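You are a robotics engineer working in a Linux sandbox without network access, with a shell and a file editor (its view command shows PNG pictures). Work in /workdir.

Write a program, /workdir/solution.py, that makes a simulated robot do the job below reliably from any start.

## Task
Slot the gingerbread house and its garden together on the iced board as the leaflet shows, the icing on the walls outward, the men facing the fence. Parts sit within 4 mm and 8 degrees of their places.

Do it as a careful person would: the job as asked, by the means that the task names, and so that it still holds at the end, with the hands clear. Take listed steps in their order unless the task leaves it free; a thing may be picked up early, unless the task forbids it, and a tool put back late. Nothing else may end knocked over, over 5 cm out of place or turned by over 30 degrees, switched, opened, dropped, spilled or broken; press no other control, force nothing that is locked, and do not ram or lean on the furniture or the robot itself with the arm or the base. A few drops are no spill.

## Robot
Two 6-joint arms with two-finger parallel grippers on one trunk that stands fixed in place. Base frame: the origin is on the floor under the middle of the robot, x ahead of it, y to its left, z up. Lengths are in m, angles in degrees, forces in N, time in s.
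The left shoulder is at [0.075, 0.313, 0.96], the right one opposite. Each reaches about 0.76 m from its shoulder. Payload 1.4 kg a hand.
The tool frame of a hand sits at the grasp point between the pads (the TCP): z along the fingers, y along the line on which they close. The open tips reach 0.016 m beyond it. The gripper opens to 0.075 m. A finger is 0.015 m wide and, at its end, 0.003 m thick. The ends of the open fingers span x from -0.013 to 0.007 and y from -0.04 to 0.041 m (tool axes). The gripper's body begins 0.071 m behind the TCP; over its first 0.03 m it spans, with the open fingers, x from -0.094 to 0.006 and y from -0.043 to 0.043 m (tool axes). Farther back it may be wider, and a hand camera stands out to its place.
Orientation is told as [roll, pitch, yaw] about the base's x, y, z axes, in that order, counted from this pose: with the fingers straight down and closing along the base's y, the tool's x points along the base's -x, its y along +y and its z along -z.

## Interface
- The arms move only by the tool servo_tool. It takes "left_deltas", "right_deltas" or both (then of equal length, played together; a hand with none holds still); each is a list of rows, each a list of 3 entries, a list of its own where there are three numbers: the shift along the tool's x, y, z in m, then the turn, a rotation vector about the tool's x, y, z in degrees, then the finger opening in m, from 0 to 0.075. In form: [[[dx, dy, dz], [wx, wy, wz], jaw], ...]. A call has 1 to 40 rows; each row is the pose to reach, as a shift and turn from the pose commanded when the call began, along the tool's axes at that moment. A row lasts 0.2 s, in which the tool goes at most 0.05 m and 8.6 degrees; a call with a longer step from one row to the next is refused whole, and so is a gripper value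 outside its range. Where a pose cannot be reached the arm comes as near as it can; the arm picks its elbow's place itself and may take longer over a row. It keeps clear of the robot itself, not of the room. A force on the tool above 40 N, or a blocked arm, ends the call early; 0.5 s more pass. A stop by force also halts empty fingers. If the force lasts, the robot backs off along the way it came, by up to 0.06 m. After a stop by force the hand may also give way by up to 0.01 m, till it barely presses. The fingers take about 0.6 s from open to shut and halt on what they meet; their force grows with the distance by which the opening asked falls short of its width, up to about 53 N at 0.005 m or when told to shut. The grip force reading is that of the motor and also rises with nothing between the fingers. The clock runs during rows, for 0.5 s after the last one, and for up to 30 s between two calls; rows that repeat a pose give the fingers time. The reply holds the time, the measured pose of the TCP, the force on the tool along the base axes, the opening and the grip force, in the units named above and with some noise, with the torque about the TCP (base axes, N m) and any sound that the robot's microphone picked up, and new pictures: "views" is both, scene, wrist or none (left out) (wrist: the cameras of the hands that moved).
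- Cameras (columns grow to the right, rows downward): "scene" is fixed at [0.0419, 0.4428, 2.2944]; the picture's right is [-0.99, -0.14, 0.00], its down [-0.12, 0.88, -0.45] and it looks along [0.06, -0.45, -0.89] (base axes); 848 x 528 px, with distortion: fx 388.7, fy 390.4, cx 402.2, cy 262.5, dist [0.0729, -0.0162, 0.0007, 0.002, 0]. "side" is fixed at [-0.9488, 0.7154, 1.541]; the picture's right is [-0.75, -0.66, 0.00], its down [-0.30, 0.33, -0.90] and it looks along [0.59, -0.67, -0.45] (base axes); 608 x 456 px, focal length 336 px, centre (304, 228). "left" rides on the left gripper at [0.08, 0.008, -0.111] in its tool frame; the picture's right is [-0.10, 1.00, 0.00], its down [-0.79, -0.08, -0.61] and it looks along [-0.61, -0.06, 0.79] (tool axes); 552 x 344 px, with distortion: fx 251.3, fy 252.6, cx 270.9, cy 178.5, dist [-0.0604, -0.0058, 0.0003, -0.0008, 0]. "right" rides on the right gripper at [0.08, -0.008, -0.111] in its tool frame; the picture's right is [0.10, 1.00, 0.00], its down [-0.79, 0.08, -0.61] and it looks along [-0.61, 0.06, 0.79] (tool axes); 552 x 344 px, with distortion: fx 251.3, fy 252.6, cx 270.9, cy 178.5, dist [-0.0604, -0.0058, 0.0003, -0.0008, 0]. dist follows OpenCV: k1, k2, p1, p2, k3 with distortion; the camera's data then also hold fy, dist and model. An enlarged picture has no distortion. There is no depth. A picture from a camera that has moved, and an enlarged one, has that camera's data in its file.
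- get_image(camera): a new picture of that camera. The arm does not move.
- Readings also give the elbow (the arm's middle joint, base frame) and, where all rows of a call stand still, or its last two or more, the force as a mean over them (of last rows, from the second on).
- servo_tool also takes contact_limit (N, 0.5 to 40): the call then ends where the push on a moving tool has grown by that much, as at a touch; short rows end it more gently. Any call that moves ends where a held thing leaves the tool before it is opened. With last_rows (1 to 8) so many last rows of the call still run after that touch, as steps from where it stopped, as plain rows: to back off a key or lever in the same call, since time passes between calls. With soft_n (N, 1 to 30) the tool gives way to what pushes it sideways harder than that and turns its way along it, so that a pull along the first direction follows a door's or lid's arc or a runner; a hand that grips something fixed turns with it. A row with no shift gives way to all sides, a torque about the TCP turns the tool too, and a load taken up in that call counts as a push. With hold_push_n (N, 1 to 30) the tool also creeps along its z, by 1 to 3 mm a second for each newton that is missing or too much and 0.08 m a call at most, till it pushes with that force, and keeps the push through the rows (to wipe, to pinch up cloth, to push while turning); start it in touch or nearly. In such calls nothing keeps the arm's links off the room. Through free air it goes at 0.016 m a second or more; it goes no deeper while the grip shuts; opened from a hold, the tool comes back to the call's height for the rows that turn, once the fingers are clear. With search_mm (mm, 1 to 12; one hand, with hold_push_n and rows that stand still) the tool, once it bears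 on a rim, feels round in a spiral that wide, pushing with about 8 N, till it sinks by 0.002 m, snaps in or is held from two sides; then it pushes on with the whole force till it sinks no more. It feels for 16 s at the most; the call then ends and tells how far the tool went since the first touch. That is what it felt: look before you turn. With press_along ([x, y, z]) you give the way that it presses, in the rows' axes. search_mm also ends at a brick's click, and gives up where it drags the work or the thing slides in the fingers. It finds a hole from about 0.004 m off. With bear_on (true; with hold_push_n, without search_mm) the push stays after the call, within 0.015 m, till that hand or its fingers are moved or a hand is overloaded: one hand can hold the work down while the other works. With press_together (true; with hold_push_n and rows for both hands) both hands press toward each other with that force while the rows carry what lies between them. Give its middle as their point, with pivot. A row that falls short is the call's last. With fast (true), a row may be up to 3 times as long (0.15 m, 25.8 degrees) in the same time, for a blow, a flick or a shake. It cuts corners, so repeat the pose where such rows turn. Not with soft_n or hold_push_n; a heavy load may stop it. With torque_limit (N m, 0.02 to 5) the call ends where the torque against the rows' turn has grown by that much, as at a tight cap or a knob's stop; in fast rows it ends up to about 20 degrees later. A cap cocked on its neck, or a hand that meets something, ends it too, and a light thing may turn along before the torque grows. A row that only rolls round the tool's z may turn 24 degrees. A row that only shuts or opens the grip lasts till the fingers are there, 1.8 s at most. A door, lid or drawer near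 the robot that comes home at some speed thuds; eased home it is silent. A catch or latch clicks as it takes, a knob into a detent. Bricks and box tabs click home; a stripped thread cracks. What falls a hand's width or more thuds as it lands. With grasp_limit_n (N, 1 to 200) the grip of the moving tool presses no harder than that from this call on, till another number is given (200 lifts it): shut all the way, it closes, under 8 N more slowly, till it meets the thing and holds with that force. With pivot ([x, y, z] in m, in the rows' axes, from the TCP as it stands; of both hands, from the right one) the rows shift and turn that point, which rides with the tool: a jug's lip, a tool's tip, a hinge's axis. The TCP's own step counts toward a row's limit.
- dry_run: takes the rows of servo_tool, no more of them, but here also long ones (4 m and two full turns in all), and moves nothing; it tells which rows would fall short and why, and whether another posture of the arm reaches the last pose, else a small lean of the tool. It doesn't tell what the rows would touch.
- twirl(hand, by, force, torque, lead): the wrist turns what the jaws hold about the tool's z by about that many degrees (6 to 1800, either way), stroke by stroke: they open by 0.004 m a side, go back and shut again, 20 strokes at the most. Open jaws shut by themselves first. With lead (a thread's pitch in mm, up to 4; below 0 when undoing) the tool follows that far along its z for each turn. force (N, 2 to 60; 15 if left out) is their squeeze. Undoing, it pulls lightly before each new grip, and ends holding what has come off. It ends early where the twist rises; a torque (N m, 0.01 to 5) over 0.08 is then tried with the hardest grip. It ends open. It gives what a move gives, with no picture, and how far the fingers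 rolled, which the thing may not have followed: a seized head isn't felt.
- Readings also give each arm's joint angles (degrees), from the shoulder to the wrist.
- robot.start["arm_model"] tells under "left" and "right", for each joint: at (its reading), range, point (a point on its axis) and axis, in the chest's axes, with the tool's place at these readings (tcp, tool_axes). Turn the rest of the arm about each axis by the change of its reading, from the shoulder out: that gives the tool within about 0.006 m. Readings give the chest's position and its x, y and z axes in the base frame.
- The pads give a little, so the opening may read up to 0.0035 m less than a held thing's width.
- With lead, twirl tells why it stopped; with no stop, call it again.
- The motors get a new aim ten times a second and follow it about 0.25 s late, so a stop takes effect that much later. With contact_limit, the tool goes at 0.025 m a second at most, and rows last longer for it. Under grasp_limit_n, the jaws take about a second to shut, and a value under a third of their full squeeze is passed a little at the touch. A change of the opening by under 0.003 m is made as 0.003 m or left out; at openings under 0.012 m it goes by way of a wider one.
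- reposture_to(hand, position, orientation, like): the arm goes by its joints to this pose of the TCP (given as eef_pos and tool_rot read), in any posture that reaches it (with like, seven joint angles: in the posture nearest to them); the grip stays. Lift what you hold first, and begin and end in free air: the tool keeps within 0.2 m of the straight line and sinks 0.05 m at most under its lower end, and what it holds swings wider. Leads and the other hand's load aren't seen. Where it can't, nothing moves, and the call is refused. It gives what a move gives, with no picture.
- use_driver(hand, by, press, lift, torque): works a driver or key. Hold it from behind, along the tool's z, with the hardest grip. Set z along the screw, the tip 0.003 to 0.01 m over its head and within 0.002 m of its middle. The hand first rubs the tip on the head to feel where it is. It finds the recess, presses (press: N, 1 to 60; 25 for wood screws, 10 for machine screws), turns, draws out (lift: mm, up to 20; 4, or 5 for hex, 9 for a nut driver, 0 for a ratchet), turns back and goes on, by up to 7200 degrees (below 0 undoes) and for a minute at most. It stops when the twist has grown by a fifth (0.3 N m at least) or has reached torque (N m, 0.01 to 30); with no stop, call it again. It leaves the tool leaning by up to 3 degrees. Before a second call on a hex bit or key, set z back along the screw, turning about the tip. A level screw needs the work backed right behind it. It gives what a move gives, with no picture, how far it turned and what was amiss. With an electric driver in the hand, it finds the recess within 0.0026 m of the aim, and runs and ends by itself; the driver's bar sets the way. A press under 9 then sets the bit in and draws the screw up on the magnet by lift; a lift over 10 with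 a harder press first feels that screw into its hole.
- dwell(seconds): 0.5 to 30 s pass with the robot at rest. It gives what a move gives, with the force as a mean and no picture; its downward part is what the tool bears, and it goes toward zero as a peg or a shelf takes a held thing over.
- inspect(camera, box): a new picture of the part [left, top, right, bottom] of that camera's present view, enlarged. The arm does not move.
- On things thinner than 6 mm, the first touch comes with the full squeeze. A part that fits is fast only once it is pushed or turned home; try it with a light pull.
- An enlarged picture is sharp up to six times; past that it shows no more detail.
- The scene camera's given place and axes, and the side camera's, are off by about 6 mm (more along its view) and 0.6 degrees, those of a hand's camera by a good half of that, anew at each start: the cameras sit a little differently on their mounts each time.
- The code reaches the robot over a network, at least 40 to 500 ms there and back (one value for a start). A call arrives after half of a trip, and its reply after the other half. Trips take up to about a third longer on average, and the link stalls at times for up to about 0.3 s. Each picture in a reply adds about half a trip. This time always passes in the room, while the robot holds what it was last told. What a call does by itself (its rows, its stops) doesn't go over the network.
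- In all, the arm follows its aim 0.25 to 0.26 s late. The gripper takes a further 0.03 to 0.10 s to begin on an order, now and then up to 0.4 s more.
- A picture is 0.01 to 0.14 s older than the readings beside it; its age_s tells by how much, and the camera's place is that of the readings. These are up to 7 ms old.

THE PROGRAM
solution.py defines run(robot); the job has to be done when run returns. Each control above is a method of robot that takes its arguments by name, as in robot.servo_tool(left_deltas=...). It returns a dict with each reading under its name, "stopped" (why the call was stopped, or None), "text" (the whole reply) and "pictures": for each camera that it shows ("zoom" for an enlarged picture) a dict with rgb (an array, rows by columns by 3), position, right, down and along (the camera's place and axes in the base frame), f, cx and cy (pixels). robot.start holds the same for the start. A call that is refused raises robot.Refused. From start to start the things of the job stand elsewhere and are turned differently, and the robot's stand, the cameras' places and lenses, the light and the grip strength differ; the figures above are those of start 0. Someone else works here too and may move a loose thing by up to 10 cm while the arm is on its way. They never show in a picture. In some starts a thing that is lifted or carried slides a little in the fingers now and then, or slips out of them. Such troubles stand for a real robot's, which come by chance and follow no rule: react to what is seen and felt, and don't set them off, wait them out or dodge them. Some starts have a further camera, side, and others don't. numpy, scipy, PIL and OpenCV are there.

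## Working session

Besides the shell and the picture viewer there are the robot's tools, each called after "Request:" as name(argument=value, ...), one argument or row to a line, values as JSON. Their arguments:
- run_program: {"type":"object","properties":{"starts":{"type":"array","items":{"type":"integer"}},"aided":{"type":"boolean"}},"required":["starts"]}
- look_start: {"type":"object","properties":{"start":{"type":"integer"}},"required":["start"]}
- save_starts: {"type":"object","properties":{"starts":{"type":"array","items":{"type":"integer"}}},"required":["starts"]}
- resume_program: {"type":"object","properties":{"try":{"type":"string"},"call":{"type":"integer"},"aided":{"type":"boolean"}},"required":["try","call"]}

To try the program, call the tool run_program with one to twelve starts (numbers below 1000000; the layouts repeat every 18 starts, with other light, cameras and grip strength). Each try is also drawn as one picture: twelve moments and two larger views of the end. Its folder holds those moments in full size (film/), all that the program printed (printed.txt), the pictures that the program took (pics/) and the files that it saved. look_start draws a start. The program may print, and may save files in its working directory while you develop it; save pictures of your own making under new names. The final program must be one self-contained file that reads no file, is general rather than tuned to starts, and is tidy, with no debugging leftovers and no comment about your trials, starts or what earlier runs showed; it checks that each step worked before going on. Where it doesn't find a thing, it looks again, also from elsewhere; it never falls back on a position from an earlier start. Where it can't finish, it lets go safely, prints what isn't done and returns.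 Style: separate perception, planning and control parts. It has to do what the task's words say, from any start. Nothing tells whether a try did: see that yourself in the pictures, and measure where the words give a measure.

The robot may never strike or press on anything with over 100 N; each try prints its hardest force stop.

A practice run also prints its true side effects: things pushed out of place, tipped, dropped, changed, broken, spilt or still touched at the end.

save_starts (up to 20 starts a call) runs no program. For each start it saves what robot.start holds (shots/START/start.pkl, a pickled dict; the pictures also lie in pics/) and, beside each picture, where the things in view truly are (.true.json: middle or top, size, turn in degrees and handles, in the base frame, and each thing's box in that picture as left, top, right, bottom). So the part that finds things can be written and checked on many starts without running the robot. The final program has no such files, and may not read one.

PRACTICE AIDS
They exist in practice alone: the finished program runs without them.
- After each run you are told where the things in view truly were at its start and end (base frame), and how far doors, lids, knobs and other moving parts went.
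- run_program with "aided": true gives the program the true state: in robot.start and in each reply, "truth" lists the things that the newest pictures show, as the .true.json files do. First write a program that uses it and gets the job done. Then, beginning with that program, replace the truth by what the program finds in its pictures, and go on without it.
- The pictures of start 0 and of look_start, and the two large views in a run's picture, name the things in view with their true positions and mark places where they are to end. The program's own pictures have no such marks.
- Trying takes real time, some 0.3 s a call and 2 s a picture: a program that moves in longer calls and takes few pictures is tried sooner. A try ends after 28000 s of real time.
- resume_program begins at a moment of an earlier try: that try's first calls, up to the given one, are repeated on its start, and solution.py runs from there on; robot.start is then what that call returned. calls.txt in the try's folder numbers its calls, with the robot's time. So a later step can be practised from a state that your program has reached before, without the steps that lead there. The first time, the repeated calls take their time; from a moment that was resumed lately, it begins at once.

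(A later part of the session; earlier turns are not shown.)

```bash
cd /workdir && cat src/g_job.py
```

```text
# ======================================================================================
# The job
# ======================================================================================

class Builder:
    """Does the job step by step, checks each step, and tries again where one has not worked."""

    def __init__(self, robot):
        self.arms = {name: Arm(robot, name) for name in SIDES}
        self.world = World(self.arms)
        self.eyes, self.planner = Eyes(robot, self.world), Planner(self.world)
        self.parked, self.attempts = set(), dict.fromkeys(self.world.parts, 0)

    # ---- moving about ----

    def move(self, arm, joints):
        self.parked.discard(arm)
        arm.back_out()
        arm.follow(self.planner.route(arm, arm.within_range(joints)))

    def park(self, arm):
        if arm not in self.parked:
            self.move(arm, arm.solve(pose(0.3, 0.42 * arm.side, ARM_BASE[2]) @ FINGERS_DOWN))
            self.parked.add(arm)

    def travel(self, arm, joints):
        """Take an arm to joint angles, once the other arm is out of its way."""
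        self.park(self.world.other(arm))
        self.move(arm, joints)

    def recover(self):
        """After a setback: note what has left the fingers, open them if they hold no part, and back out."""
        for arm in self.arms.values():
            if arm.jaw == 0:
                arm.rest()
            if arm.load is not None and not arm.grips(arm.pinch.width):
                self.world.lose(arm.load)
            if arm.load is None and arm.jaw == 0:
                arm.set_jaw(max(arm.opening + 0.006, 0.016))
            arm.back_out()

    def persist(self, what, step, tries):
        """Do a step, and after a setback do it again. Returns whether it has worked."""
        for number in range(tries + 1):
            try:
                if number:
                    self.recover()
                if number < tries:
                    step()
                    return True
            except Setback as setback:
                print(f"{what}: {setback}")
        return False

    # ---- finding things ----

    def look_for(self, arm, points, distance, found, tries, used=(), **wishes):
        """Look at points from one side after another, till `found()` is true of the picture."""
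        for _ in range(tries):
            self.park(self.world.other(arm))
            self.move(arm, self.planner.choose_view(arm, self.eyes.latest[arm], points, distance, used=used, **wishes))
            used = [*used, self.eyes.picture(arm).eye]
            if found():
                return True
        return False

    def find_slab(self, arm, slab, reach=0.135, turn=36 * DEG):
        eyes, points = self.eyes, apply(slab.world, slab.shape.sparse)
        if not self.look_for(arm, points, 0.36,
                             lambda: slab.found and eyes.track(arm, slab) or eyes.find(arm, slab, reach, turn), 4):
            raise Setback(f"the {slab.name} is nowhere to be seen")

    def spot(self, arm, part, centre):
        """Search the latest picture for a part that lies about, and make sure of it from another side unless it
        lies where it belongs. Returns whether it is there."""
        world, eyes = self.world, self.eyes
        if not eyes.find_loose(arm, part, centre, 0.19):
            return False
        if world.at_home(part):
            return True
        slab = world.nearest_slab(part.middle)
        first = eyes.latest[arm].kept(slab, self.planner.hands)

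        def again():
            earlier = [first] if eyes.track(arm, slab) else []
            return eyes.refit_loose(arm, part, [part.world], earlier)
        part.found = self.look_for(arm, apply(part.world, part.shape.sparse[::3]), 0.24, again, 2, [first.eye],
                                   along=part.world[:3, 2 if part.lies else 1], backdrop=slab)
        return part.found

    def find(self, part):
        """Find a part: in a slot near where it was last, or lying there, about a rack or about the board."""
        world, last = self.world, part.lost_at
        for slab, seat in ((world.board, part.goal), (world.racks[part.hand], part.home)) if last is not None else ():
            if np.linalg.norm(apply(slab.world @ seat, part.shape.middle)[:2] - last[:2]) < 0.04:
                part.parent, part.local, part.seat = slab, seat, seat
                part.found = self.examine(part) > LIKELY
                if part.found:
                    return
                part.seat = None
        fronts = [world.front_of(hand) for hand in sorted(SIDES, key=lambda hand: hand != part.hand)]
        for centre in (last, fronts[0], np.mean(fronts, axis=0), fronts[1], world.board.world[:3, 3]):
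            if centre is not None:
                centre = np.r_[centre[:2], world.floor(centre)]
                arm = self.arms[part.hand if abs(centre[1]) < 0.1 else "left" if centre[1] > 0 else "right"]

                def found():
                    self.eyes.track(arm, world.nearest_slab(centre))
                    return self.spot(arm, part, centre)
                if self.look_for(arm, centre + box_points((-0.12, -0.15, 0), (0.12, 0.15, 0), 0.04), 0.34, found, 2):
                    return
        raise Setback("it is nowhere to be seen")

    def first_look(self):
        """Learn what the pictures from the start tell: how the cameras sit, and perhaps where the board is."""
        eyes, board = self.eyes, self.world.board
        board.local = pose(0.43, 0, self.world.table + board.height)
        for arm in self.arms.values():
            eyes.calibrate(arm)
            if eyes.find(arm, board, *((0.06, 12 * DEG) if board.found else (0.18, np.pi))):
                eyes.balance_on_board(arm)

    def survey(self):
        """Find the board, the racks with the parts in their slots, and the parts that lie loose."""
        world = self.world
        for hand, arm in self.arms.items():
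            self.find_slab(arm, world.board, 0.18, np.pi)
            self.eyes.balance_on_board(arm)
            rack = world.racks[hand]
            if not rack.found:
                rack.local = pose(0.53, 0.35 * arm.side, world.table + rack.height, -90 * DEG)
            self.find_slab(arm, rack, 0.15)
        world.note_extent()
        for part in world.parts:
            if not part.found:
                self.persist(part.name, lambda: self.find(part), 2)

    def approach(self, arm, slab, target, clear):
        """Stop short of the pose `target()` and look at the slab under it, or else at the nearest one.
        Returns whether that pose is still the same."""
        before, short = target(), farther(clear, 0.02)
        self.travel(arm, arm.solve(shifted(before, short)))
        if slab is None:
            self.eyes.picture(arm)
            self.eyes.track(arm, self.world.nearest_slab(before[:3, 3]))
        elif not self.eyes.locate(arm, slab):
            self.find_slab(arm, slab)
            self.travel(arm, arm.solve(shifted(target(), short)))
            self.eyes.picture(arm)
        return near(before, target())

    # ---- sliding the board and the racks ----

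    def slide(self, slab, way):
        """Pinch a slab and slide it along a way, or as far along it as one grip reaches."""
        for part in self.planner.in_the_way(slab, self.planner.stages(slab, way)):
            self.persist(part.name, lambda: self.stow(part), 3)
        self.empty_hands()
        arm, grip, width, opening, count = self.planner.choose_handle(slab, self.planner.stages(slab, way))
        arm.jaw = opening
        if not self.approach(arm, slab, lambda: slab.world @ grip, UP * 0.035):
            raise Setback(f"the {slab.name} has been moved")
        arm.reach_in(slab.world @ grip, UP * 0.035, (opening - width) / 3)
        arm.shut(width, SLAB_GRIP_FORCE if width > THICK * MM else 18)
        grip = inverse(slab.world) @ arm.tool.world
        try:
            arm.drag(self.planner.stages(slab, way)[1:count] @ grip)
        finally:
            now = arm.tool.world @ inverse(grip)
            slab.local = pose(*now[:2, 3], slab.world[2, 3], yaw_of(now))
            self.world.estimator.loosen(slab, 0.01, 4 * DEG)
        arm.set_jaw(opening)
        arm.way_out = shifted(arm.tool.world, UP * 0.055)
        arm.back_out()
        if not self.eyes.locate(arm, slab):
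            self.find_slab(arm, slab)

    def arrange(self, slab, slack=0.022):
        """Slide a slab to where the arms reach all of it."""
        for _ in range(3):
            way = self.planner.working_place(slab, slack)
            if way is not None:
                self.slide(slab, way)

    def restore(self, rack):
        """Slide a rack back to where it lay, as far as the board leaves room."""
        for _ in range(3):
            short = (rack.lay_at - rack.world)[:2, 3]
            if short[0] > 0.012 and np.linalg.norm(short) > 0.025:
                self.slide(rack, [shifted(rack.world, [short[0], 0, 0])])

    # ---- getting a part into a hand ----

    def grasp(self, part, grip):
        """Pinch a part where it is."""
        if grip is None:
            raise Setback("no grip reaches it")
        arm, pinch, eyes, planned = grip.arm, grip.pinch, self.eyes, part.world
        arm.jaw = grip.opening

        def approach():
            if not self.approach(arm, part.parent, lambda: part.world @ grip.pose, part.world[:3, :3] @ pinch.clear):
                raise Setback("it has been moved")
        approach()
        if not (eyes.refit_loose(arm, part, [part.world]) if part.seat is None else eyes.refit_seated(arm, part)):
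            if part.seat is None or self.examine(part) < DOUBTFUL:
                self.world.lose(part)
                raise Setback("it is not where it was")
            approach()
        if not near(planned, part.world, 25, 15):
            raise Setback("it lies differently")
        lift = part.world[:3, 2] * (part.kind.rise + 0.01) if part.fitted else UP * 0.045
        play = (grip.opening - pinch.width) / 4
        try:
            arm.reach_in(part.world @ grip.pose, part.world[:3, :3] @ pinch.clear, play, pinch.dip)
            arm.take(part, grip)
        except Setback:
            if not part.fitted:
                self.world.lose(part)
            raise
        arm.way_out = shifted(arm.tool.world, lift)

    def pick_up(self, part, goals):
        """Take a part in the best grip for the goals. If there is none, make room for the fingers and try later."""
        world, planner = self.world, self.planner
        grip = planner.direct_grip(part, goals) or planner.any_grip(part, goals)
        if grip is None and part.seat is None:
            other = world.neighbour(part)
            if other is not None and other.fitted:
                self.stow(other)
            elif other is not None:
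                self.grasp(other, planner.any_grip(other))
                self.put_down(world.holder(other))
                self.find(other)
            world.lose(part)
        self.grasp(part, grip)

    def watch(self, arm, later):
        """Bring the other hand's camera to where it sees the held part from the side, clear of the holding hand
        now and at a later pose. Returns that arm, or None if there is no such place."""
        watcher, points = self.world.other(arm), apply(arm.load.world, arm.load.shape.sparse[::3])
        try:
            watcher.jaw = WIDE_OPEN
            self.move(watcher, self.planner.choose_view(
                watcher, self.eyes.latest[watcher], points, 0.28, arm.tool.world[:3, 1],
                avoid=[Body("hand", GRIPPER, later)], backdrop=self.world.board))
        except Setback:
            return None
        return watcher

    def align(self, arm, watcher, slab):
        if not self.eyes.align(arm, watcher, arm.load, slab):
            self.find_slab(self.world.other(arm), slab)
            raise Setback(f"the {slab.name} was out of sight")

    def show(self, arm):
        """Show the held part to the other hand's camera, to see how it sits in the fingers."""
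        self.travel(arm, self.planner.choose_showing(arm))
        self.align(arm, self.watch(arm, arm.tool.world), self.world.board)

    def hand_over(self, giver, goals):
        part, taker = giver.load, self.world.other(giver)
        self.show(giver)
        meeting, grip = self.planner.choose_meeting(giver, goals)
        self.travel(giver, giver.solve(meeting @ inverse(giver.held)))
        taker.jaw, clear = grip.opening, part.world[:3, :3] @ grip.pinch.clear
        self.move(taker, taker.solve(shifted(part.world @ grip.pose, farther(clear, PASSING))))
        self.eyes.refit_held(taker, part)
        taker.reach_in(part.world @ grip.pose, clear, (grip.opening - grip.pinch.width) / 4)
        taker.take(part, grip)
        giver.load, taker.way_out = None, None
        giver.set_jaw(giver.pinch.openings[0])
        giver.way_out = shifted(giver.tool.world, part.world[:3, :3] @ farther(giver.pinch.clear, PASSING))
        giver.back_out()

    def fetch(self, part, slab, place):
        """Get a part into a hand that can put it in a place on a slab. Returns that arm, and the place as it suits."""
        world, planner, places = self.world, self.planner, place @ part.kind.turns
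        self.empty_hands(part)
        for _ in range(4):
            if not part.found:
                self.find(part)
            if world.holder(part) is None:
                self.pick_up(part, slab.world @ places)
            arm = world.holder(part)
            if arm.pinch is part.kind.pinch:
                goal = planner.choose_goal(arm, part, inverse(arm.held), slab.world @ places, 1)
                if goal is not None:
                    return arm, places[goal[1]]
            if part.lies:
                self.lay(part, world.racks[arm.name], planner.choose_layover(arm, slab.world @ places))
            else:
                self.hand_over(arm, slab.world @ places)
        raise Setback("no hand holds it the right way")

    # ---- putting it in ----

    def bring_over(self, seating):
        """Bring a held part over its place, and see how it sits in the fingers. The other hand's camera sees that
        best: at the place itself if the part faces it there, or else on the way. Returns that arm if it stays."""
        arm, part = seating.arm, seating.part
        height = part.kind.rise + 0.008
        faces = seating.slab is self.world.board and abs(seating.tool(0)[1, 1]) > 0.7
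        if not faces:
            self.show(arm)
        seating.slant = self.planner.choose_slant(seating, self.attempts[part])
        self.attempts[part] += 1
        self.travel(arm, arm.solve(seating.start(height)))
        watcher = self.watch(arm, seating.tool(0)) if faces else None
        self.align(arm, watcher, seating.slab)
        if np.linalg.norm(gap(arm.tool.world, seating.start(height))[:3]) > 0.03:
            raise Setback(f"the {seating.slab.name} has been moved")
        return watcher

    def carry(self, part, slab, place):
        """Take a part, work it into a place on a slab and let go of it. Returns the arm that watches, if any."""
        arm, goal = self.fetch(part, slab, place)
        seating = Seating(arm, part, slab, goal)
        watcher = self.bring_over(seating)
        if slab is self.world.board:
            seating.goal = shifted(goal, part.follows())
        arm.way_out = shifted(seating.start(part.kind.rise), UP * 0.005)
        if not seating.work_home():
            raise Setback("it does not go in")
        self.let_go(seating, goal)
        return watcher

    def let_go(self, seating, goal):
        arm, part, pinch = seating.arm, seating.part, seating.arm.pinch
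        seating.set_straight(goal)
        arm.set_jaw(self.planner.widest(part, pinch, arm.tool.world, pinch.room + 0.002) or pinch.openings[-1])
        arm.load, part.parent, part.local, part.seat = None, seating.slab, goal, goal
        arm.way_out = shifted(arm.tool.world, part.world[:3, :3] @ farther(pinch.clear, 0.015))
        arm.back_out()

    def lay(self, part, rack, place):
        """Put a part on a rack or in one of its slots."""
        self.carry(part, rack, place)
        if part.lies:
            part.local, part.seat = place, None

    def stow(self, part):
        self.lay(part, self.world.racks[part.hand], part.home)

    def put_down(self, arm):
        """Lay the held part down wherever there is room."""
        spot = self.planner.choose_spot(arm)
        self.travel(arm, arm.solve(shifted(spot, UP * 0.04)))
        arm.way_out = arm.tool.world
        arm.line(spot, pace=0.005)
        arm.set_jaw(arm.pinch.openings[0])
        self.world.lose(arm.load)
        arm.back_out()

    def empty_hands(self, keep=None):
        for part in self.world.parts:
            if part is not keep and self.world.holder(part) is not None:
                self.persist(part.name, lambda: self.stow(part), 1)
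            if part is not keep and self.world.holder(part) is not None:
                self.put_down(self.world.holder(part))

    def uncover(self, part):
        """Take off what lies on a part."""
        for other in self.world.upon(part)[::-1]:
            if other.fitted:
                self.uncover(other)
                self.stow(other)

    # ---- checking ----

    def examine(self, part, watcher=None):
        """Look how a part sits in its seat: in the watching arm's latest picture, and from other sides unless
        that shows it sitting well. Returns how well it is seen there."""
        eyes, arm, seen = self.eyes, self.arms[part.hand], []

        def sits(viewer):
            seen.append((eyes.examine(viewer, part), part.local))
            return seen[-1][0] > LIKELY and part.sits()
        if watcher is not None and sits(watcher) or self.look_for(
                arm, apply(part.world, part.shape.sparse[::3]), 0.24, lambda: eyes.track(arm, part.parent) and sits(arm),
                2, along=part.world[:3, 2 if part.lies else 1], backdrop=part.parent):
            return seen[-1][0]
        if not seen:
            self.find_slab(arm, part.parent)
            raise Setback(f"the {part.parent.name} was out of sight")
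        score, part.local = highest(seen)
        return score

    def verify(self, part, watcher=None):
        """See that a part is down in its seat, and set it straight if it leans or has shifted there."""
        board = self.world.board
        for last in (False, False, True):
            if self.examine(part, watcher) < DOUBTFUL:
                self.world.lose(part)
                raise Setback("it is not in its place")
            if not part.is_down():
                raise Setback("it is not down in its place")
            if part.sits() or last:
                return
            goal, watcher = part.seat, None
            self.grasp(part, self.planner.direct_grip(part, board.world @ goal[None]))
            self.let_go(Seating(self.world.holder(part), part, board, goal), goal)

    def review(self):
        """Look once more at all parts that later work may have disturbed. Returns those that need more work."""
        world, eyes, board = self.world, self.eyes, self.world.board
        unsure = [part for part in world.parts if part.fitted and (part.lies or not world.upon(part))]
        for arm in self.arms.values():
            points = np.vstack([apply(part.world, part.shape.sparse[::12]) for part in unsure or [board]])
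            if unsure and self.look_for(arm, points, 0.3, lambda: eyes.locate(arm, board), 2, backdrop=board):
                unsure = [part for part in unsure if not eyes.confirm(arm, part)]
        return [part for part in world.parts
                if not part.fitted or part in unsure and not (self.examine(part) > DOUBTFUL and part.sits())]

    # ---- the whole ----

    def fit(self, part):
        """Put a part in its place on the board, and see that it and the parts under it stand straight."""
        world, watcher = self.world, None
        if not part.found:
            self.find(part)
        if not (part.fitted and part.is_down()):
            self.uncover(part)
            for slab in (world.racks[part.hand], world.board) if world.holder(part) is None else ():
                self.persist(slab.name, lambda: self.arrange(slab, 0.04), 2)
            watcher = self.carry(part, world.board, part.goal)
        if watcher is not None and not self.eyes.locate(watcher, world.board):
            watcher = None
        self.verify(part, watcher)
        for support in part.rests_on if not part.lies else ():
            self.persist(support.name, lambda: self.verify(support, None if watcher in self.parked else watcher), 1)

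    def build(self):
        """Do the job. Returns the parts that are not in their places."""
        world = self.world
        pending = list(world.parts)

        def review():
            pending[:] = self.review()
        self.first_look()
        if not self.persist("survey", self.survey, 3):
            return pending
        for slab in world.slabs[::-1]:
            self.persist(slab.name, lambda: self.arrange(slab), 5)
        for _ in range(4):
            while pending and self.persist(pending[0].name, lambda: self.fit(pending[0]), 8):
                pending.pop(0)
            if pending or not self.persist("review", review, 3) or not pending:
                break
        return pending

    def tidy_up(self):
        """Let go of everything, slide the racks back and take the hands away."""
        self.persist("hands", self.empty_hands, 2)
        for rack in self.world.racks.values():
            if rack.lay_at is not None:
                self.persist(rack.name, lambda: self.restore(rack), 3)
        for arm in self.arms.values():
            self.persist(arm.name + " arm", lambda: self.park(arm), 2)


def run(robot):
    builder = Builder(robot)
    undone = builder.build()
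    builder.tidy_up()
    print("Not done: " + ", ".join(part.name for part in undone) if undone else "All parts are in their places.")
```

```bash
cd /workdir && cat src/f_control.py
```

```text
# ======================================================================================
# Control
# ======================================================================================

FRICTION = np.array([0.38, 0.79, 0.9, 0.74, 0.65, 0.68]) * DEG
SAG = np.array([0, 0.11, 0.14, 0.04, 0, 0]) * DEG
BACKLASH = np.array([0.16, 0.07, 0.03, 0.08, 0.1, 0.1]) * DEG
STIFFNESS = np.array([80, 80, 80, 10, 10, 10])
TOUCH_FORCE, SLAB_GRIP_FORCE = 7, 50


def friction(joints):
    """By how much each joint trails its command; the shoulder and the wrist do more so as they bear more."""
    upper_arm, hand = np.sin(joints[1]), np.sin(joints[1:4].sum())
    return FRICTION + np.array([0, 0.83 * upper_arm + 0.18 * hand, 0, 0.4 * hand, 0, 0]) * DEG


class Arm:
    """One arm. Goals are true poses of the tool; joint offsets, backlash and friction are allowed for here."""

    def __init__(self, robot, name):
        self.robot, self.name, self.side = robot, name, SIDES[name]
        self.tool = Body(name + " hand", GRIPPER)
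        self.camera = Body("camera", None, CAMERA_MOUNTS[name], self.tool)
        self.hold = Body("hold", None, None, self.tool)
        self.offsets, self.residual = np.zeros(6), np.eye(4)
        self.play = np.zeros(6)
        self.lag = np.zeros((2, 6))
        self.motors = joint_angles(self.side, self._reported(robot.start))
        self.command, self.jaw, self.squeeze = None, WIDE_OPEN, TOUCH_FORCE
        self.load = self.pinch = self.way_out = None
        self.read(robot.start)

    @property
    def links(self):
        return self.motors - self.play

    @property
    def joints(self):
        return self.links + self.offsets

    @property
    def held(self):
        """The pose of the held part in the tool's frame."""
        return self.hold.local @ self.load.local

    def _reported(self, reply):
        roll, pitch, yaw = np.array(reply[self.name + "_tool_rot"]) * DEG
        return pose(*reply[self.name + "_eef_pos"], yaw, pitch, roll) @ FINGERS_DOWN

    def _turn_motors(self, motors):
        self.play = np.clip(self.play + motors - self.motors, -BACKLASH, BACKLASH)
        self.motors = motors

    def read(self, reply):
        self._turn_motors(joint_angles(self.side, self._reported(reply)))
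        self.opening = reply[self.name + "_grip_width"]
        self.reckon()

    def reckon(self):
        """Set the tool's pose from the joints and from what the last picture showed."""
        self.tool.local = tool_pose(self.side, self.joints) @ self.residual

    def correct(self, T):
        """A picture shows that the tool is at this pose."""
        self.residual = inverse(tool_pose(self.side, self.joints)) @ T
        self.reckon()

    def solve(self, T):
        """Joint angles for one pose of the tool or for an array of them."""
        return joint_angles(self.side, T @ inverse(self.residual))

    def margin(self, joints):
        """Degrees by which the joints keep off their stops, or as much as the hand's room from the trunk is worth."""
        motors = joints - self.offsets
        return np.min([joint_margin(motors), joint_margin(joints) + 3, trunk_room(self.side, motors) * 650 - 4], axis=0)

    def within_range(self, joints):
        return np.clip(joints, *(JOINT_RANGE + [3 * DEG, -3 * DEG] + self.offsets[:, None]).T)

    def _take_command(self):
        """Rows count from the commanded pose, so make that known: command the pose at which the arm is."""
        self.command = self.motors - SAG
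        T = tool_pose(self.side, self.command)
        angles = Rotation.from_matrix((T @ FINGERS_DOWN)[:3, :3]).as_euler("xyz", degrees=True)
        try:
            self.read(self.robot.reposture_to(hand=self.name, position=T[:3, 3].tolist(), orientation=angles.tolist()))
        except self.robot.Refused:
            pass

    def _send(self, commands):
        """Play joint commands, a row each, or more rows where a step is too long for one."""
        if self.command is None:
            self._take_command()
        rows = [self.command]
        for command in np.clip(commands, *(JOINT_RANGE + [0.5 * DEG, -0.5 * DEG]).T):
            step = gap(*tool_pose(self.side, np.array([rows[-1], command])))
            count = 1 + int(max(np.linalg.norm(step[:3]) / 0.044, np.linalg.norm(step[3:]) / (7.6 * DEG)))
            rows += list(np.linspace(rows[-1], command, count + 1)[1:])
        for first in range(1, len(rows), 40):
            origin, *poses = tool_pose(self.side, np.array(rows[first - 1:first + 40]))
            deltas = [[step[:3].tolist(), (step[3:] / DEG).tolist(), self.jaw]
                      for step in (gap(origin, T) for T in poses)]
            try:
                reply = self.robot.servo_tool(**{self.name + "_deltas": deltas}, views="none",
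                                              grasp_limit_n=self.squeeze)
            except self.robot.Refused as refusal:
                self.command = None
                raise Setback(f"the {self.name} arm refused ({refusal})") from None
            if reply["stopped"] or "short" in reply["text"]:
                self.command = None
                self.read(reply)
                raise Setback(f"the {self.name} arm stopped ({reply['stopped'] or 'it fell short'})")
        self.command = rows[-1]
        return reply

    def follow(self, path):
        """Pass through joint angles, a row each. Returns the way (-1 to 1) in which each joint turned last."""
        way, last, motors, commands = np.zeros(6), self.joints, [], []
        for joints in path:
            way = np.clip(way + (joints - last) / (0.1 * DEG), -1, 1)
            motors.append(joints - self.offsets + BACKLASH * way + self.play * (1 - np.abs(way)))
            band = friction(joints) + (self.lag[1] - self.lag[0]) / 2
            commands.append(motors[-1] - SAG + self.lag.mean(0) + way * band)
            last = joints
        reply = self._send(commands + commands[-1:])
        for passed in motors[:-2]:
            self._turn_motors(passed)
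        self.read(reply)
        return way

    def line(self, *goals, pace=0.012):
        """Go straight from goal to goal, `pace` metres in a row."""
        poses = [self.tool.world]
        for goal in goals:
            start = poses[-1]
            step = gap(start, goal)
            count = 1 + int(max(np.linalg.norm(step[:3]), np.linalg.norm(step[3:]) * 0.12) / pace)
            poses += [start @ from_step(step * k / count) for k in range(1, count + 1)]
        return self.follow(self.within_range(self.solve(np.array(poses[1:]))))

    def settle(self, goal, points, tolerance, tries=2):
        """In free air, bring points that ride on the tool to their places at `goal`, learning the joints' lag."""
        for _ in range(tries):
            if np.linalg.norm(apply(goal, points) - apply(self.tool.world, points), axis=1).max() < tolerance:
                break
            way = self.line(goal)
            short = np.clip(self.solve(goal) - self.joints, -0.4 * DEG, 0.4 * DEG)
            self.lag = np.clip(self.lag + 0.25 * short * (way == [[-1], [1]]), -0.4 * DEG, 0.4 * DEG)

    def push(self, point, steps):
        """Pass through (pose, force, rows): at each pose, press on with the force at a point that rides on the tool."""
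        path = [self.joints]
        for T, force, rows in steps:
            joints, local = self.solve(T), force @ T[:3, :3]
            bend = np.r_[local, np.cross(point, local)] @ jacobian(self.side, joints) / STIFFNESS
            path += list(np.linspace(path[-1], joints + bend, rows + 1)[1:])
        self.follow(self.within_range(np.array(path[1:])))

    def drag(self, poses):
        """Take something that slides on the table through poses of the tool, pulling harder where it trails."""
        pull, limit = np.zeros(3), np.array([18, 18, 2.5])
        for number, T in enumerate([*poses, *[poses[-1]] * 5]):
            goal = self.solve(T)
            slopes = (np.kron(np.eye(2), T[:3, :3]) @ jacobian(self.side, goal))[[0, 1, 5]]
            self.follow(np.linspace(self.joints, goal, 5)[1:] + pull @ slopes / STIFFNESS)
            behind = slopes @ (goal - self.joints)
            if (np.abs(behind) > [0.06, 0.06, 30 * DEG]).any():
                raise Setback("it does not slide")
            if number >= len(poses) - 1 and (np.abs(behind) < [0.005, 0.005, 2 * DEG]).all():
                break
            pull = np.clip(pull + 0.9 * np.linalg.solve(slopes / STIFFNESS @ slopes.T, behind), -limit, limit)

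    def shut(self, width, squeeze):
        """Shut the fingers softly on something of this width, and only then squeeze it, step by step."""
        self.set_jaw(0)
        if not self.grips(width):
            raise Setback(f"the fingers shut to {self.opening / MM:.0f} mm instead of {width / MM:.0f}")
        for self.squeeze in np.linspace(TOUCH_FORCE, squeeze, 4)[1:].tolist():
            self.read(self._send([self.command]))

    def grips(self, width):
        return -0.0045 < self.opening - width < 0.002

    def take(self, part, grip):
        """Shut the fingers on a part that they have come to in a grip. It rides on the tool from now on."""
        target = part.world @ grip.pose
        self.shut(grip.pinch.width, grip.pinch.squeeze)
        off = gap(target, self.tool.world) * [1, 0, 1, 0, 1, 0]
        self.load, self.pinch, self.hold.local = part, grip.pinch, np.eye(4)
        part.parent, part.local, part.seat = self.hold, inverse(grip.pose @ from_step(off)), None

    def reach_in(self, target, clear, play, dip=0.0):
        """Come in on a pose from where it is clear, with the finger tips within `play` of their way."""
        tips, way = np.array([[0, 0, 0.01]]), unit(clear)
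        self.line(shifted(target, clear))
        self.settle(shifted(target, clear), tips, play)
        self.way_out = shifted(target, clear)
        for goal in (shifted(target, clear / 2), target):
            self.line(goal, pace=0.007)
            if (self.tool.world - goal)[:3, 3] @ way > 0.005:
                raise Setback("the fingers have met something")
        self.settle(shifted(target, -dip * way), tips, 0.0018 - dip / 2)

    def back_out(self):
        """Leave a tight place by the way that was kept for it."""
        if self.way_out is not None:
            way_out, self.way_out = self.way_out, None
            self.line(way_out, pace=0.007)

    def rest(self):
        """Stand still, pushing on nothing."""
        self.read(self._send([self.motors - SAG]))

    def set_jaw(self, opening):
        self.rest()
        self.jaw, self.squeeze = float(min(opening, WIDE_OPEN)), TOUCH_FORCE
        for _ in range(5):
            before = self.opening
            self.read(self._send([self.command]))
            if abs(self.opening - opening) < 0.002 or abs(self.opening - before) < 0.0005:
                break


class Seating:
    """Works a held part down into its place. Heights, shifts and forces are in the axes of that place."""

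    PRESS, NUDGE = 1.6, 1.8

    def __init__(self, arm, part, slab, goal):
        self.arm, self.part, self.slab, self.goal = arm, part, slab, goal
        self.slant, self.aim = Slant(), np.zeros(3)

    def tool(self, height, shift=0.0, turn=(0, 0, 0), corner=np.zeros(3)):
        """The tool's pose with the part so high over its place, shifted, and turned about a corner."""
        moved = from_step(np.r_[corner + self.aim + shift + height * UP, turn]) @ pose(*-corner)
        return self.slab.world @ self.goal @ moved @ inverse(self.arm.held)

    def slanted(self, slant, height, share=1.0):
        return self.tool(height, -slant.setbacks.sum(0), slant.turn * share, slant.corner)

    def start(self, height):
        return self.slanted(self.slant, height)

    def offset(self):
        """How far the corner that goes first is from its place."""
        return apply(inverse(self.slab.world @ self.goal) @ self.part.world, self.slant.corner) - self.slant.corner

    def height(self):
        return self.offset()[2]

    def push(self, steps):
        axes = (self.slab.world @ self.goal)[:3, :3]
        self.arm.push(apply(self.arm.held, self.slant.corner), [(T, axes @ force, rows) for T, force, rows in steps])

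    def sink(self, level, slant, presses=()):
        """Go down step by step to a height. Returns False if the part sticks above it, also to a light press
        and to these harder ones."""
        step, forces, stage = max(0.0045, self.part.kind.entry / 6), (0, self.PRESS, *presses), 0
        while self.height() > level + 0.002:
            before, force = self.height(), forces[stage]
            height = max(before - (0.002 if force else step), level - 0.001)
            self.push([(self.slanted(slant, height), -force * UP, 2 if force <= self.PRESS else 4)])
            if before - self.height() > min(step, before - level) / 2:
                stage *= force > self.PRESS
            elif force == forces[-1]:
                return False
            else:
                stage += 1
        return True

    def hover(self):
        """Hold the part, slanted, just over its opening. Returns whether it gets there."""
        height, (low, high) = self.part.kind.entry + 0.005, self.part.shape.box
        self.arm.line(self.start(max(height, self.height() - 0.008)), pace=0.008)
        if not self.sink(height + 0.002, self.slant):
            return False
        self.arm.settle(self.start(height), apply(self.arm.held, box_points(low, [*high[:2], low[2]], 1)), 0.003)
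        return True

    def enter(self):
        """Set the low corner into the opening, slide it up to the sides, and set the part upright."""
        slant, level = self.slant, self.part.kind.entry
        shift, down = -slant.setbacks.sum(0), -self.PRESS * UP
        steps = [(self.start(level - 0.002), 0 * UP, 3), (self.start(level - 0.002), down / 2, 1)]
        for way, setback in zip(slant.ways, slant.setbacks):
            shift = shift + setback + way * MM
            T = self.tool(level - 0.0025, shift, slant.turn, slant.corner)
            steps += [(T, self.NUDGE * way + down / 2, 4), (T, self.NUDGE * way + down / 2, 1),
                      (T, 0.3 * self.NUDGE * way + down, 2)]
        upright = self.tool(level - 0.004, shift, corner=slant.corner)
        self.push(steps + [(upright, 0.3 * self.NUDGE * slant.ways.sum(0) + down, 4)])

    def allow_for_slide(self):
        """A part that meets something just above its opening has slid down in the fingers by so much.
        Returns False if it is too high for that."""
        above = self.height() - self.part.kind.entry
        if 0.003 < above < 0.016:
            down = -above * (self.slab.world @ self.goal)[:3, 2] @ self.arm.tool.world[:3, :3]
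            self.arm.hold.local = shifted(self.arm.hold.local, down)
        return above < 0.016

    def work_home(self):
        """Bring the part in; where it sticks, lift it a little and try beside that spot. Returns whether it is home,
        which it also is if it has slid in the fingers and stops just as high as before, well inside its opening."""
        kind, slides, before = self.part.kind, len(self.slant.ways) > 0, np.inf
        for self.aim in kind.pecks:
            if self.height() < kind.entry - 0.009:
                self.arm.line(self.tool(self.height() + 0.006), pace=0.004)
            elif not (self.hover() or slides and self.allow_for_slide() and self.hover()):
                return False
            elif slides:
                self.enter()
            self.sink(0, Slant(), kind.presses if self.height() < kind.entry + 0.002 else ())
            height = self.height()
            if height < max(0.003, kind.entry / 5) or slides and height < 0.007 and abs(height - before) < 0.0012:
                return True
            before = height
            if slides and not self.allow_for_slide():
                return False
        return False

    def set_straight(self, goal):
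        """Bring the top of a part that is home to where it belongs, and with it the parts that it rests on."""
        self.goal, self.aim, self.slant = goal, np.zeros(3), Slant()
        height = self.height()
        for _ in range(3):
            if np.linalg.norm((self.tool(self.height()) - self.arm.tool.world)[:3, 3]) < 0.0013:
                break
            self.arm.line(self.tool(height), pace=0.003)
```

```bash
cd /workdir && cat src/b_kit.py
```

```text
# ======================================================================================
# The kit: shapes of its parts, and their places in the racks and on the board (mm)
# ======================================================================================
# A biscuit's frame: origin in the middle of its foot, x along it, z up, icing toward -y.
# The board's frame: origin in the middle of its top, x along it, the fence toward -y.
# A rack's frame: origin on its top under the gable, axes as those of the biscuits in it.

WHITE, WOOD, GINGER, RED, GREEN, CANDY, STRIPE, BLACK = range(8)
THICK = 7.0
SLOT = 8.0
SLOT_DEPTH = 12.0
ROOF_PITCH = 40 * DEG
APEX = 125.0


def mirrored(half):
    return [*half, *((-x, y) for x, y in half[::-1] if x != 0)]


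def rectangle(x, y, width, depth):
    return [(x + a * width / 2, y + b * depth / 2) for a, b in ((-1, -1), (1, -1), (1, 1), (-1, 1))]


def arc(x, y, radius, first=0, last=345, count=24):
    return [(x + radius * np.cos(a), y + radius * np.sin(a)) for a in np.linspace(first, last, count) * DEG]


def biscuit(half, holes=(), colour=GINGER):
    return Shape(Prism(mirrored(half), holes, "y", -THICK / 2, THICK / 2, colour))


def on_slope(down, out):
    """The point of a gable's outline that lies so far down from its apex and so far out from its slope."""
    cos, sin = np.cos(ROOF_PITCH), np.sin(ROOF_PITCH)
    return down * cos + out * sin, APEX - down * sin + out * cos


def gable(holes):
    peg = [on_slope(*p) for p in ((30.5, 0), (30.5, 7), (28, 10), (21, 10), (18.5, 7), (18.5, 0))]
    return biscuit([(55, 0), (56, 2), (56, 78), (44.2, 87.9), (44.2, 48), (35.8, 48), (35.8, 84), (34.5, 96),
                    *peg, (0, APEX)], holes)


def rack_shape(side, slots):
    holes = [arc(side * x, y, 6.7) if length is None else rectangle(side * x, y, length, SLOT)
             for x, y, length in slots]
    return Shape(Prism(rectangle(side * 45, -110, 240, 280), holes, "z", -17, 0, WOOD))


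DOOR_GABLE = gable([mirrored([(12, 12), *arc(0, 47, 12, 0, 90, 4)[:-1], (0, 59)])])
WINDOW_GABLE = gable([])
WALL = biscuit([(30.6, 0), (31.8, 4), (31.8, 36), (40.2, 36), (40.2, 4), (41.4, 0), (52, 0), (52, 72)])
DOOR = biscuit([(11.5, 0), (12.5, 2), *arc(0, 44.5, 12.5, 0, 90, 5)[:-1], (0, 57)], colour=RED)
SHORT_TREE = biscuit([(13, 0), (14, 2), (14, 20), (28, 20), (17.8, 42.6), (22.8, 42.6), (12, 68), (5.4, 68),
                      (4.2, 64), (4.2, 44)], colour=GREEN)
TALL_TREE = biscuit([(4.2, 32), (4.2, 4), (5.4, 0), (14, 0), (14, 8), (28, 8), (17.8, 30.6), (22.8, 30.6),
                     (12.5, 54.6), (17, 54.6), (0, 86)], colour=GREEN)
MAN = biscuit([(15, 0), (16, 2), (16, 15), (15, 16), (9.2, 42), *arc(18.5, 48.2, 6.2, -90, 90, 5), (5.5, 54.4),
               *arc(0, 66, 11.8, -50, 90, 7)[:-1], (0, 77.8)], [[(-3, 15), (3, 15), (0, 27)]])
FENCE = biscuit([(37, 0), (38, 2), (38, 36), (28.5, 46), (19, 36), (9.5, 46), (0, 36)])
POST = Shape(Prism(arc(0, 0, 6), [], "z", 0, 60, CANDY))
RIDGE_STICK = Shape(Prism(arc(0, 0, 6), [], "x", -50, 50, CANDY))
# A roof's frame: origin in the middle of its underside, x toward the eave, y along the ridge.
ROOF_HOLE, KNOB = -20.0, -5.0
ROOF = Shape(Prism(rectangle(0, 0, 86, 112), [rectangle(ROOF_HOLE, y, 14.3, 9.2) for y in (-36, 36)], "z", 0, THICK,
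                   GINGER),
             Prism(arc(KNOB, 0, 10), [], "z", THICK, 20, RED), Prism(arc(KNOB, 0, 8), [], "z", 20, 23, RED))

BOARD_SLOTS = [(0, 76, 113.4, SLOT), (0, 4, 113.4, SLOT), (19, -17, SLOT, 26.2), (-108, 35, 29.2, SLOT),
               (108, 20, 33.2, SLOT), (-70, -45, 33.2, SLOT), (-88, -90, 77.4, SLOT), (88, -90, 77.4, SLOT)]
BOARD = Shape(Prism([p for x, y, a in ((128, 98, 0), (-128, 98, 90), (-128, -98, 180), (128, -98, 270))
                     for p in arc(x, y, 12, a, a + 90, 4)],
                    [rectangle(*slot) for slot in BOARD_SLOTS] + [arc(x, -90, 6.7) for x in (-28, 28)],
                    "z", -SLOT_DEPTH, 0, WHITE))
RACK_SLOTS = [(0, 0, 114), (0, -60, 106), (115, -60, 33.2), (-15, -115, 78), (135, -115, None), (115, 0, 29.5)]
RACKS = {"left": rack_shape(1, RACK_SLOTS + [(70, -115, 26.5)]), "right": rack_shape(-1, RACK_SLOTS)}
# The room that the fingers leave to the rails of the ridge stick's cradle, on the right rack.
CRADLE = Shape(Prism(rectangle(-115, -195, 21, 56), [], "z", -17, 7, WOOD), spacing=10)


# Where the fingers can pinch a slab to slide it: x, y, the width between them, and how high their tips are.
BOARD_HANDLES = [(0, 40, 64, -9), (-40, 40, 64, -9), (40, 40, 64, -9), (-70, -67.5, 37, -9), (-70, -102, 16, -9),
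                 (70, -102, 16, -9)]
RACK_HANDLES = [(5, -115, THICK, 8), (30, -30, 52, -9), (5, -87.5, 47, -9)]


class Slab(Body):
    """The board or a rack: it lies loose on the table, its top `height` above it."""

    def __init__(self, name, shape, height, handles):
        super().__init__(name, shape)
        self.height, self.handles = height * MM, np.array(handles) * MM
        self.found, self.lay_at = False, None

    def covers(self, point):
        local = apply(inverse(self.world), point)[:2]
        return bool(((local > self.shape.box[0, :2]) & (local < self.shape.box[1, :2])).all())


class Slant:
    """A way into an opening: one corner of the foot goes first, set back from its place, and is then slid up to
    one side of the opening after another. Each slide is given by its heading, the corner's distance from the
    part's middle that way, the setback, and the angle by which the part leans that way."""

    def __init__(self, *slides):
        heading, reach, setback, lean = np.array(slides, float).reshape(-1, 4).T[..., None]
        self.ways = np.c_[np.cos(heading * DEG), np.sin(heading * DEG), 0 * heading]
        self.corner, self.setbacks = (self.ways * reach * MM).sum(0), self.ways * setback * MM
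        self.turn = (np.cross(UP, self.ways) * lean * DEG).sum(0)


def corners_first(foot):
    """The four slants of a small biscuit with a foot of this half width."""
    tip = np.arctan(1.75 / foot) / DEG + 1
    return [Slant((across, THICK / 2, 3.5, 8), (along, foot, 2.5, tip)) for across in (90, 270) for along in (0, 180)]


EDGES_FIRST = [Slant((across, THICK / 2, 3.5, 8)) for across in (90, 270)]


class Pinch:
    """A way to hold a part (mm, degrees).

    spots: where (x, z) the fingers may take it; width and squeeze: what is then between them, and with what force.
    side: the roll and pitch from the part's z to the line along which the hand comes. headings, tilt: its turns
    about that line, and its greatest lean. spares: by how much more the fingers open, best first. They keep `room`
    from other things; below 0 they may graze what the part lies on. slip: how the part may shift in them.
    tips: if given, their very ends take the spot, and reach so far past it; they feel `dip` farther for the floor.
    """

    def __init__(self, shape, spots, width=THICK, squeeze=18, side=(0, 0), headings=(0, 180), tilt=55,
                 spares=(24, 16, 9), room=1, slip=((5, 0.7, 5), (1, 6, 1.5)), tips=None, dip=0):
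        self.width, self.squeeze, self.room, self.dip = width * MM, squeeze, room * MM, dip * MM
        self.openings, self.slip = np.add(width, spares) * MM, spread(*slip)
        frame, grips, costs = pose(roll=side[0] * DEG, pitch=side[1] * DEG), [], []
        self.way = frame[:3, 2]
        for x, z in spots:
            for heading in headings:
                for lean in range(-tilt, tilt + 1, 5):
                    spot = placed(x, 0, z) @ frame
                    grip = pose(yaw=heading * DEG) @ pose(pitch=lean * DEG) @ FINGERS_DOWN
                    if tips is not None:
                        grip, fingers = grip @ pose(z=-0.011), gripper_points(self.openings[-1])
                        grip[2, 3] -= apply(grip, fingers)[:, 2].min() + tips * MM
                        if shape.distance(apply(spot @ grip, fingers)).min() < 0:
                            continue
                    grips.append(spot @ grip)
                    costs.append(0.12 * abs(lean) + 0.08 * max(abs(x) - abs(spots[0][0]), 0))
        self.grips, self.costs = np.array(grips), np.array(costs)
        self.clear = self.way * ((shape.points @ self.way).max() - (self.grips[:, :3, 3] @ self.way).min() + 0.022)


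def by_edges(shape, width, *spots, across=0, spares=(16, 9), tips=5.5):
    """The pinches by which a part is picked up when it lies flat, on its front or on its back."""
    return [Pinch(shape, spots, width, 14, (roll, across), (90, 270), 40, spares, -3, ((4, 1.5, 4), (6, 8, 4)), tips, 1.5)
            for roll in (90, -90)]


def by_faces(shape):
    """The pinches of a biscuit by its faces from all round it, beginning at its foot."""
    inside = box_points(*shape.box * [1, 0, 1], 1.5 * MM)
    inside, pinches = inside[shape.distance(inside) < -0.0033] / MM, []
    for pitch in (180, 135, -135, 90, -90, 45, -45):
        depth = inside @ pose(pitch=pitch * DEG)[:3, 2]
        rim = inside[depth > depth.max() - 1][:, ::2]
        shares = np.array([0.5, 0.15, 0.85] if np.ptp(rim, axis=0).max() > 16 else [0.5])
        pinches.append(Pinch(shape, rim[(shares * len(rim)).astype(int)], side=(0, pitch), tilt=45))
    return pinches


class Kind:
    """How one kind of part is held and put in (mm, degrees).

    pinch: how it is held to put it in; edges: how it is picked up if it lies flat. turns, rolls: turns about its z and its
    x that leave it as it was. It comes down along its z: it is clear of everything `rise` above its place, and meets
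    its opening `entry` above it, at one of the `slants`; where it sticks, it is tried at the `pecks` (x, y) beside
    that. joint: the point at which it meets the parts under it. play: the spread of its pose when it is in its
    place. leans: how far it may lean once it has tipped in its slot. presses: the forces to try if it is a tight
    fit. stances: the roll and pitch at which it may lie about, first the one at which it lies flat.
    """

    def __init__(self, shape, pinch, edges=(), slants=(Slant(),), turns=(0,), rolls=(0,), rise=22, entry=SLOT_DEPTH,
                 pecks=((2, 0), (-2, 0)), joint=(0, 0, 34), play=((0.5, 0.5, 0.4), (2, 0.4, 0.5)), leans=(6, 12),
                 presses=(), stances=((90, 0), (0, 0), (22, 0), (45, 0), (68, 0), (108, 0), (0, 90))):
        self.shape, self.pinch, self.slants = shape, pinch, slants
        self.pinches = [pinch, *(by_faces(shape) if pinch.width == THICK * MM else ()), *edges]
        self.rise, self.entry, self.joint = rise * MM, entry * MM, np.array(joint) * MM
        self.pecks = np.array([(x, y, 0) for x, y in ((0, 0), *pecks)]) * MM
        self.play, self.leans, self.presses = spread(*play), np.array(leans) * DEG, presses
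        self.turns = np.array([pose(yaw=turn * DEG, roll=roll * DEG) for turn in turns for roll in rolls])
        self.one_sided = len(turns) == 1 and shape is not ROOF
        self.stances = [self._lying(*stance) for stance in stances]
        self.resting = [self._lying(*each) for each in ((0, 0), (90, 0), (-90, 0), (0, 90), (0, -90))[:5 if edges else 1]]

    def _lying(self, roll, pitch):
        """The part's pose when it lies at these angles with its middle over the origin of a level frame."""
        T = pose(pitch=pitch * DEG, roll=roll * DEG)
        return shifted(T, -np.r_[apply(T, self.shape.middle)[:2], apply(T, self.shape.points)[:, 2].min()])

    def leanings(self, count=None):
        """The poses, from its seat, in which the part may be left leaning, by the first few of its leans or by all."""
        return [pose(z=0.006, roll=side * lean) @ pose(z=-0.006) for lean in self.leans[:count] for side in (-1, 1)]

    def hangings(self):
        """The poses, from its seat, in which it may be left too high: all of it, or either end."""
        depth, size = min(self.entry, SLOT_DEPTH * MM), np.ptp(self.shape.box, axis=0)[:2]
        tip = np.eye(3)[1 - size.argmax()] * min(depth / size.max(), 8 * DEG)
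        return [pose(z=depth), *(from_step(np.r_[UP * depth / 2, side * tip]) for side in (0, -1, 1))]


class Part(Body):
    """A piece of the kit. `home` is its place in its hand's rack and `goal` its place on the board, where it may
    rest on other parts and lie over still others. `seat` is the place in which it now sits, if any."""

    def __init__(self, name, kind, hand, home, goal, rests_on=(), lies_over=()):
        super().__init__(name, kind.shape)
        self.kind, self.hand, self.goal = kind, hand, goal
        self.rests_on, self.covers = rests_on, [*rests_on, *lies_over]
        self.lies = self.shape in (ROOF, RIDGE_STICK)
        self.home = placed(SIDES[hand] * home[0], *home[1:])
        self.found, self.lost_at = False, None
        self.seat = None if self.lies else self.home

    @property
    def fitted(self):
        return self.seat is not None and self.parent.shape is BOARD

    @property
    def middle(self):
        return apply(self.world, self.shape.middle)

    @property
    def done(self):
        return self.fitted and self.sits()

    def follows(self):
        """The shift by which the parts that it rests on have taken its goal along."""
        point = apply(self.goal, self.kind.joint)
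        moves = [apply(each.local @ inverse(each.seat), point) - point for each in self.rests_on if each.fitted]
        return np.mean(moves or [0 * point], axis=0) * [1, 1, 0]

    def misplacement(self):
        """How far its middle is from that of its seat, and the turn between them, in the seat's axes."""
        off, middle = inverse(self.seat) @ self.local, self.shape.middle
        return apply(off, middle) - middle, to_step(off)[3:]

    def is_down(self):
        shift, turn = self.misplacement()
        return abs(shift[2]) < 0.003 and np.linalg.norm(shift[:2] * [1, 0.3]) < 0.005 and abs(turn[1]) < 8 * DEG

    def sits(self):
        shift, turn = self.misplacement()
        upright = (abs(turn[0]) < self.kind.leans / 2).all()
        return np.linalg.norm(shift) < 0.003 and np.linalg.norm(turn) < 5 * DEG and upright


def kit_kinds():
    """Each kind of part, by its shape."""
    either_way, any_way, narrow = (0, 180), range(0, 360, 15), (4.5,)
    kinds = [
        *(Kind(shape, Pinch(shape, [(0, 113)]), by_edges(shape, 11.8, (-50.1, 66), (50.1, 66), spares=narrow),
               EDGES_FIRST, leans=(3.5, 7.5, 11.5)) for shape in (DOOR_GABLE, WINDOW_GABLE)),
        Kind(WALL, Pinch(WALL, [(0, 66), (-12, 66), (12, 66)]),
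             by_edges(WALL, 63.6, (0, 18), spares=narrow) + by_edges(WALL, 11.8, (-46.1, 18), (46.1, 18), spares=narrow),
             [Slant((90, 0, 1, 0))], rise=94, entry=44, pecks=[(x, 0) for x in (1.8, -1.8, 3.4, -3.4)],
             play=((0.8, 0.6, 0.6), (1.2, 0.6, 0.6))),
        Kind(DOOR, Pinch(DOOR, [(0, 52), (-5, 52), (5, 52), (-9, 50), (9, 50)]),
             by_edges(DOOR, 25, (0, 36), (0, 12)) + by_edges(DOOR, 57, (0, 28.5), across=90),
             corners_first(11.5), either_way),
        Kind(ROOF, Pinch(ROOF, [(KNOB, 23)], 20, 13, headings=any_way, tilt=40), rise=24, entry=10,
             pecks=[(0, y) for y in (1.5, -1.5, 0, 2.8, -2.8)], joint=(ROOF_HOLE, 0, 8),
             play=((1.2, 2.5, 0.8), (0.7, 1.2, 0.8)), leans=(), stances=((0, 0), (22, 0), (-22, 0), (0, 22), (0, -22))),
        Kind(RIDGE_STICK,
             Pinch(RIDGE_STICK, [(x, 0) for x in (0, -18, 18, -37, 37, -44, 44)], 12, tilt=40, room=-2.5, tips=5),
             turns=either_way, rolls=(0, -10, 10, -20, 20), rise=20, entry=4, pecks=(), joint=(0, 0, 0),
             play=((3, 1, 1), (0, 1, 1)), leans=(), stances=((0, 0), (0, 16))),
        Kind(SHORT_TREE, Pinch(SHORT_TREE, [(0, 48)]),
             by_edges(SHORT_TREE, 56, (0, 21)) + by_edges(SHORT_TREE, 28, (0, 8)) + by_edges(SHORT_TREE, 45.6, (0, 43)),
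             corners_first(13), either_way),
        Kind(TALL_TREE, Pinch(TALL_TREE, [(0, 76)]),
             by_edges(TALL_TREE, 56, (0, 9)) + by_edges(TALL_TREE, 45.6, (0, 31)) + by_edges(TALL_TREE, 34, (0, 55)),
             turns=either_way, rise=66, entry=56, pecks=((1.6, 1.6), (-1.6, -1.6), (1.6, -1.6), (-1.6, 1.6)),
             play=((0.8, 0.8, 0.5), (1.5, 1.5, 2))),
        Kind(MAN, Pinch(MAN, [(0, 68)]),
             by_edges(MAN, 49.4, (0, 48.2)) + by_edges(MAN, 32, (0, 9)) + by_edges(MAN, 23.6, (0, 66)), corners_first(15)),
        Kind(FENCE, Pinch(FENCE, [(0, 35)]),
             by_edges(FENCE, 46, (-9.5, 23), (9.5, 23), (-28.5, 23), (28.5, 23), across=90), EDGES_FIRST, either_way),
        Kind(POST, Pinch(POST, [(0, 52)], 12, 24, headings=any_way, tilt=30),
             by_edges(POST, 12, (0, 14), (0, 30), (0, 46), tips=6),
             [Slant((heading, 6, 3, 14)) for heading in range(0, 360, 45)], any_way, pecks=((0, 1.5), (0, -1.5)),
             play=((0.5, 0.5, 1), (2.5, 2.5, 0)), leans=(), presses=(5, 8, 11, 14))]
    return {kind.shape: kind for kind in kinds}


def kit_parts():
    """All parts, in the order in which the leaflet puts them together."""
    kinds, foot = kit_kinds(), -SLOT_DEPTH
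    slope = placed(0, 0, APEX + foot) @ pose(pitch=ROOF_PITCH) @ placed(24.5 - ROOF_HOLE, 0)
    gables = [Part("door gable", kinds[DOOR_GABLE], "left", (0, 0, foot), placed(0, 4, foot)),
              Part("window gable", kinds[WINDOW_GABLE], "right", (0, 0, foot), placed(0, 76, foot, 180))]
    walls = [Part("left wall", kinds[WALL], "left", (0, -60, foot), placed(-40, 40, 0, -90), gables),
             Part("right wall", kinds[WALL], "right", (0, -60, foot), placed(40, 40, 0, 90), gables)]
    roofs = [Part("left roof", kinds[ROOF], "left", (0, -190, 0, 0), placed(0, 40, 0, 180) @ slope, gables, walls)]
    roofs += [Part("right roof", kinds[ROOF], "right", (0, -190, 0, 0), placed(0, 40) @ slope, roofs[:1])]
    trunk = Part("short tree", kinds[SHORT_TREE], "left", (115, 0, foot), placed(-108, 35, foot))
    return [
        *gables,
        *walls,
        Part("door", kinds[DOOR], "left", (70, -115, foot), placed(19, -17, foot, 90)),
        *roofs,
        Part("ridge stick", kinds[RIDGE_STICK], "right", (115, -195, 6, 90), placed(0, 40, APEX + foot + 7, 90), roofs),
        trunk,
        Part("tall tree", kinds[TALL_TREE], "right", (115, 0, foot), placed(-108, 35, 0, 90), [trunk]),
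        Part("left man", kinds[MAN], "left", (115, -60, foot), placed(-70, -45, foot)),
        Part("right man", kinds[MAN], "right", (115, -60, foot), placed(108, 20, foot)),
        Part("left fence", kinds[FENCE], "left", (-15, -115, foot), placed(-88, -90, foot)),
        Part("right fence", kinds[FENCE], "right", (-15, -115, foot), placed(88, -90, foot)),
        Part("left post", kinds[POST], "left", (135, -115, foot), placed(-28, -90, foot)),
        Part("right post", kinds[POST], "right", (135, -115, foot), placed(28, -90, foot))]
```

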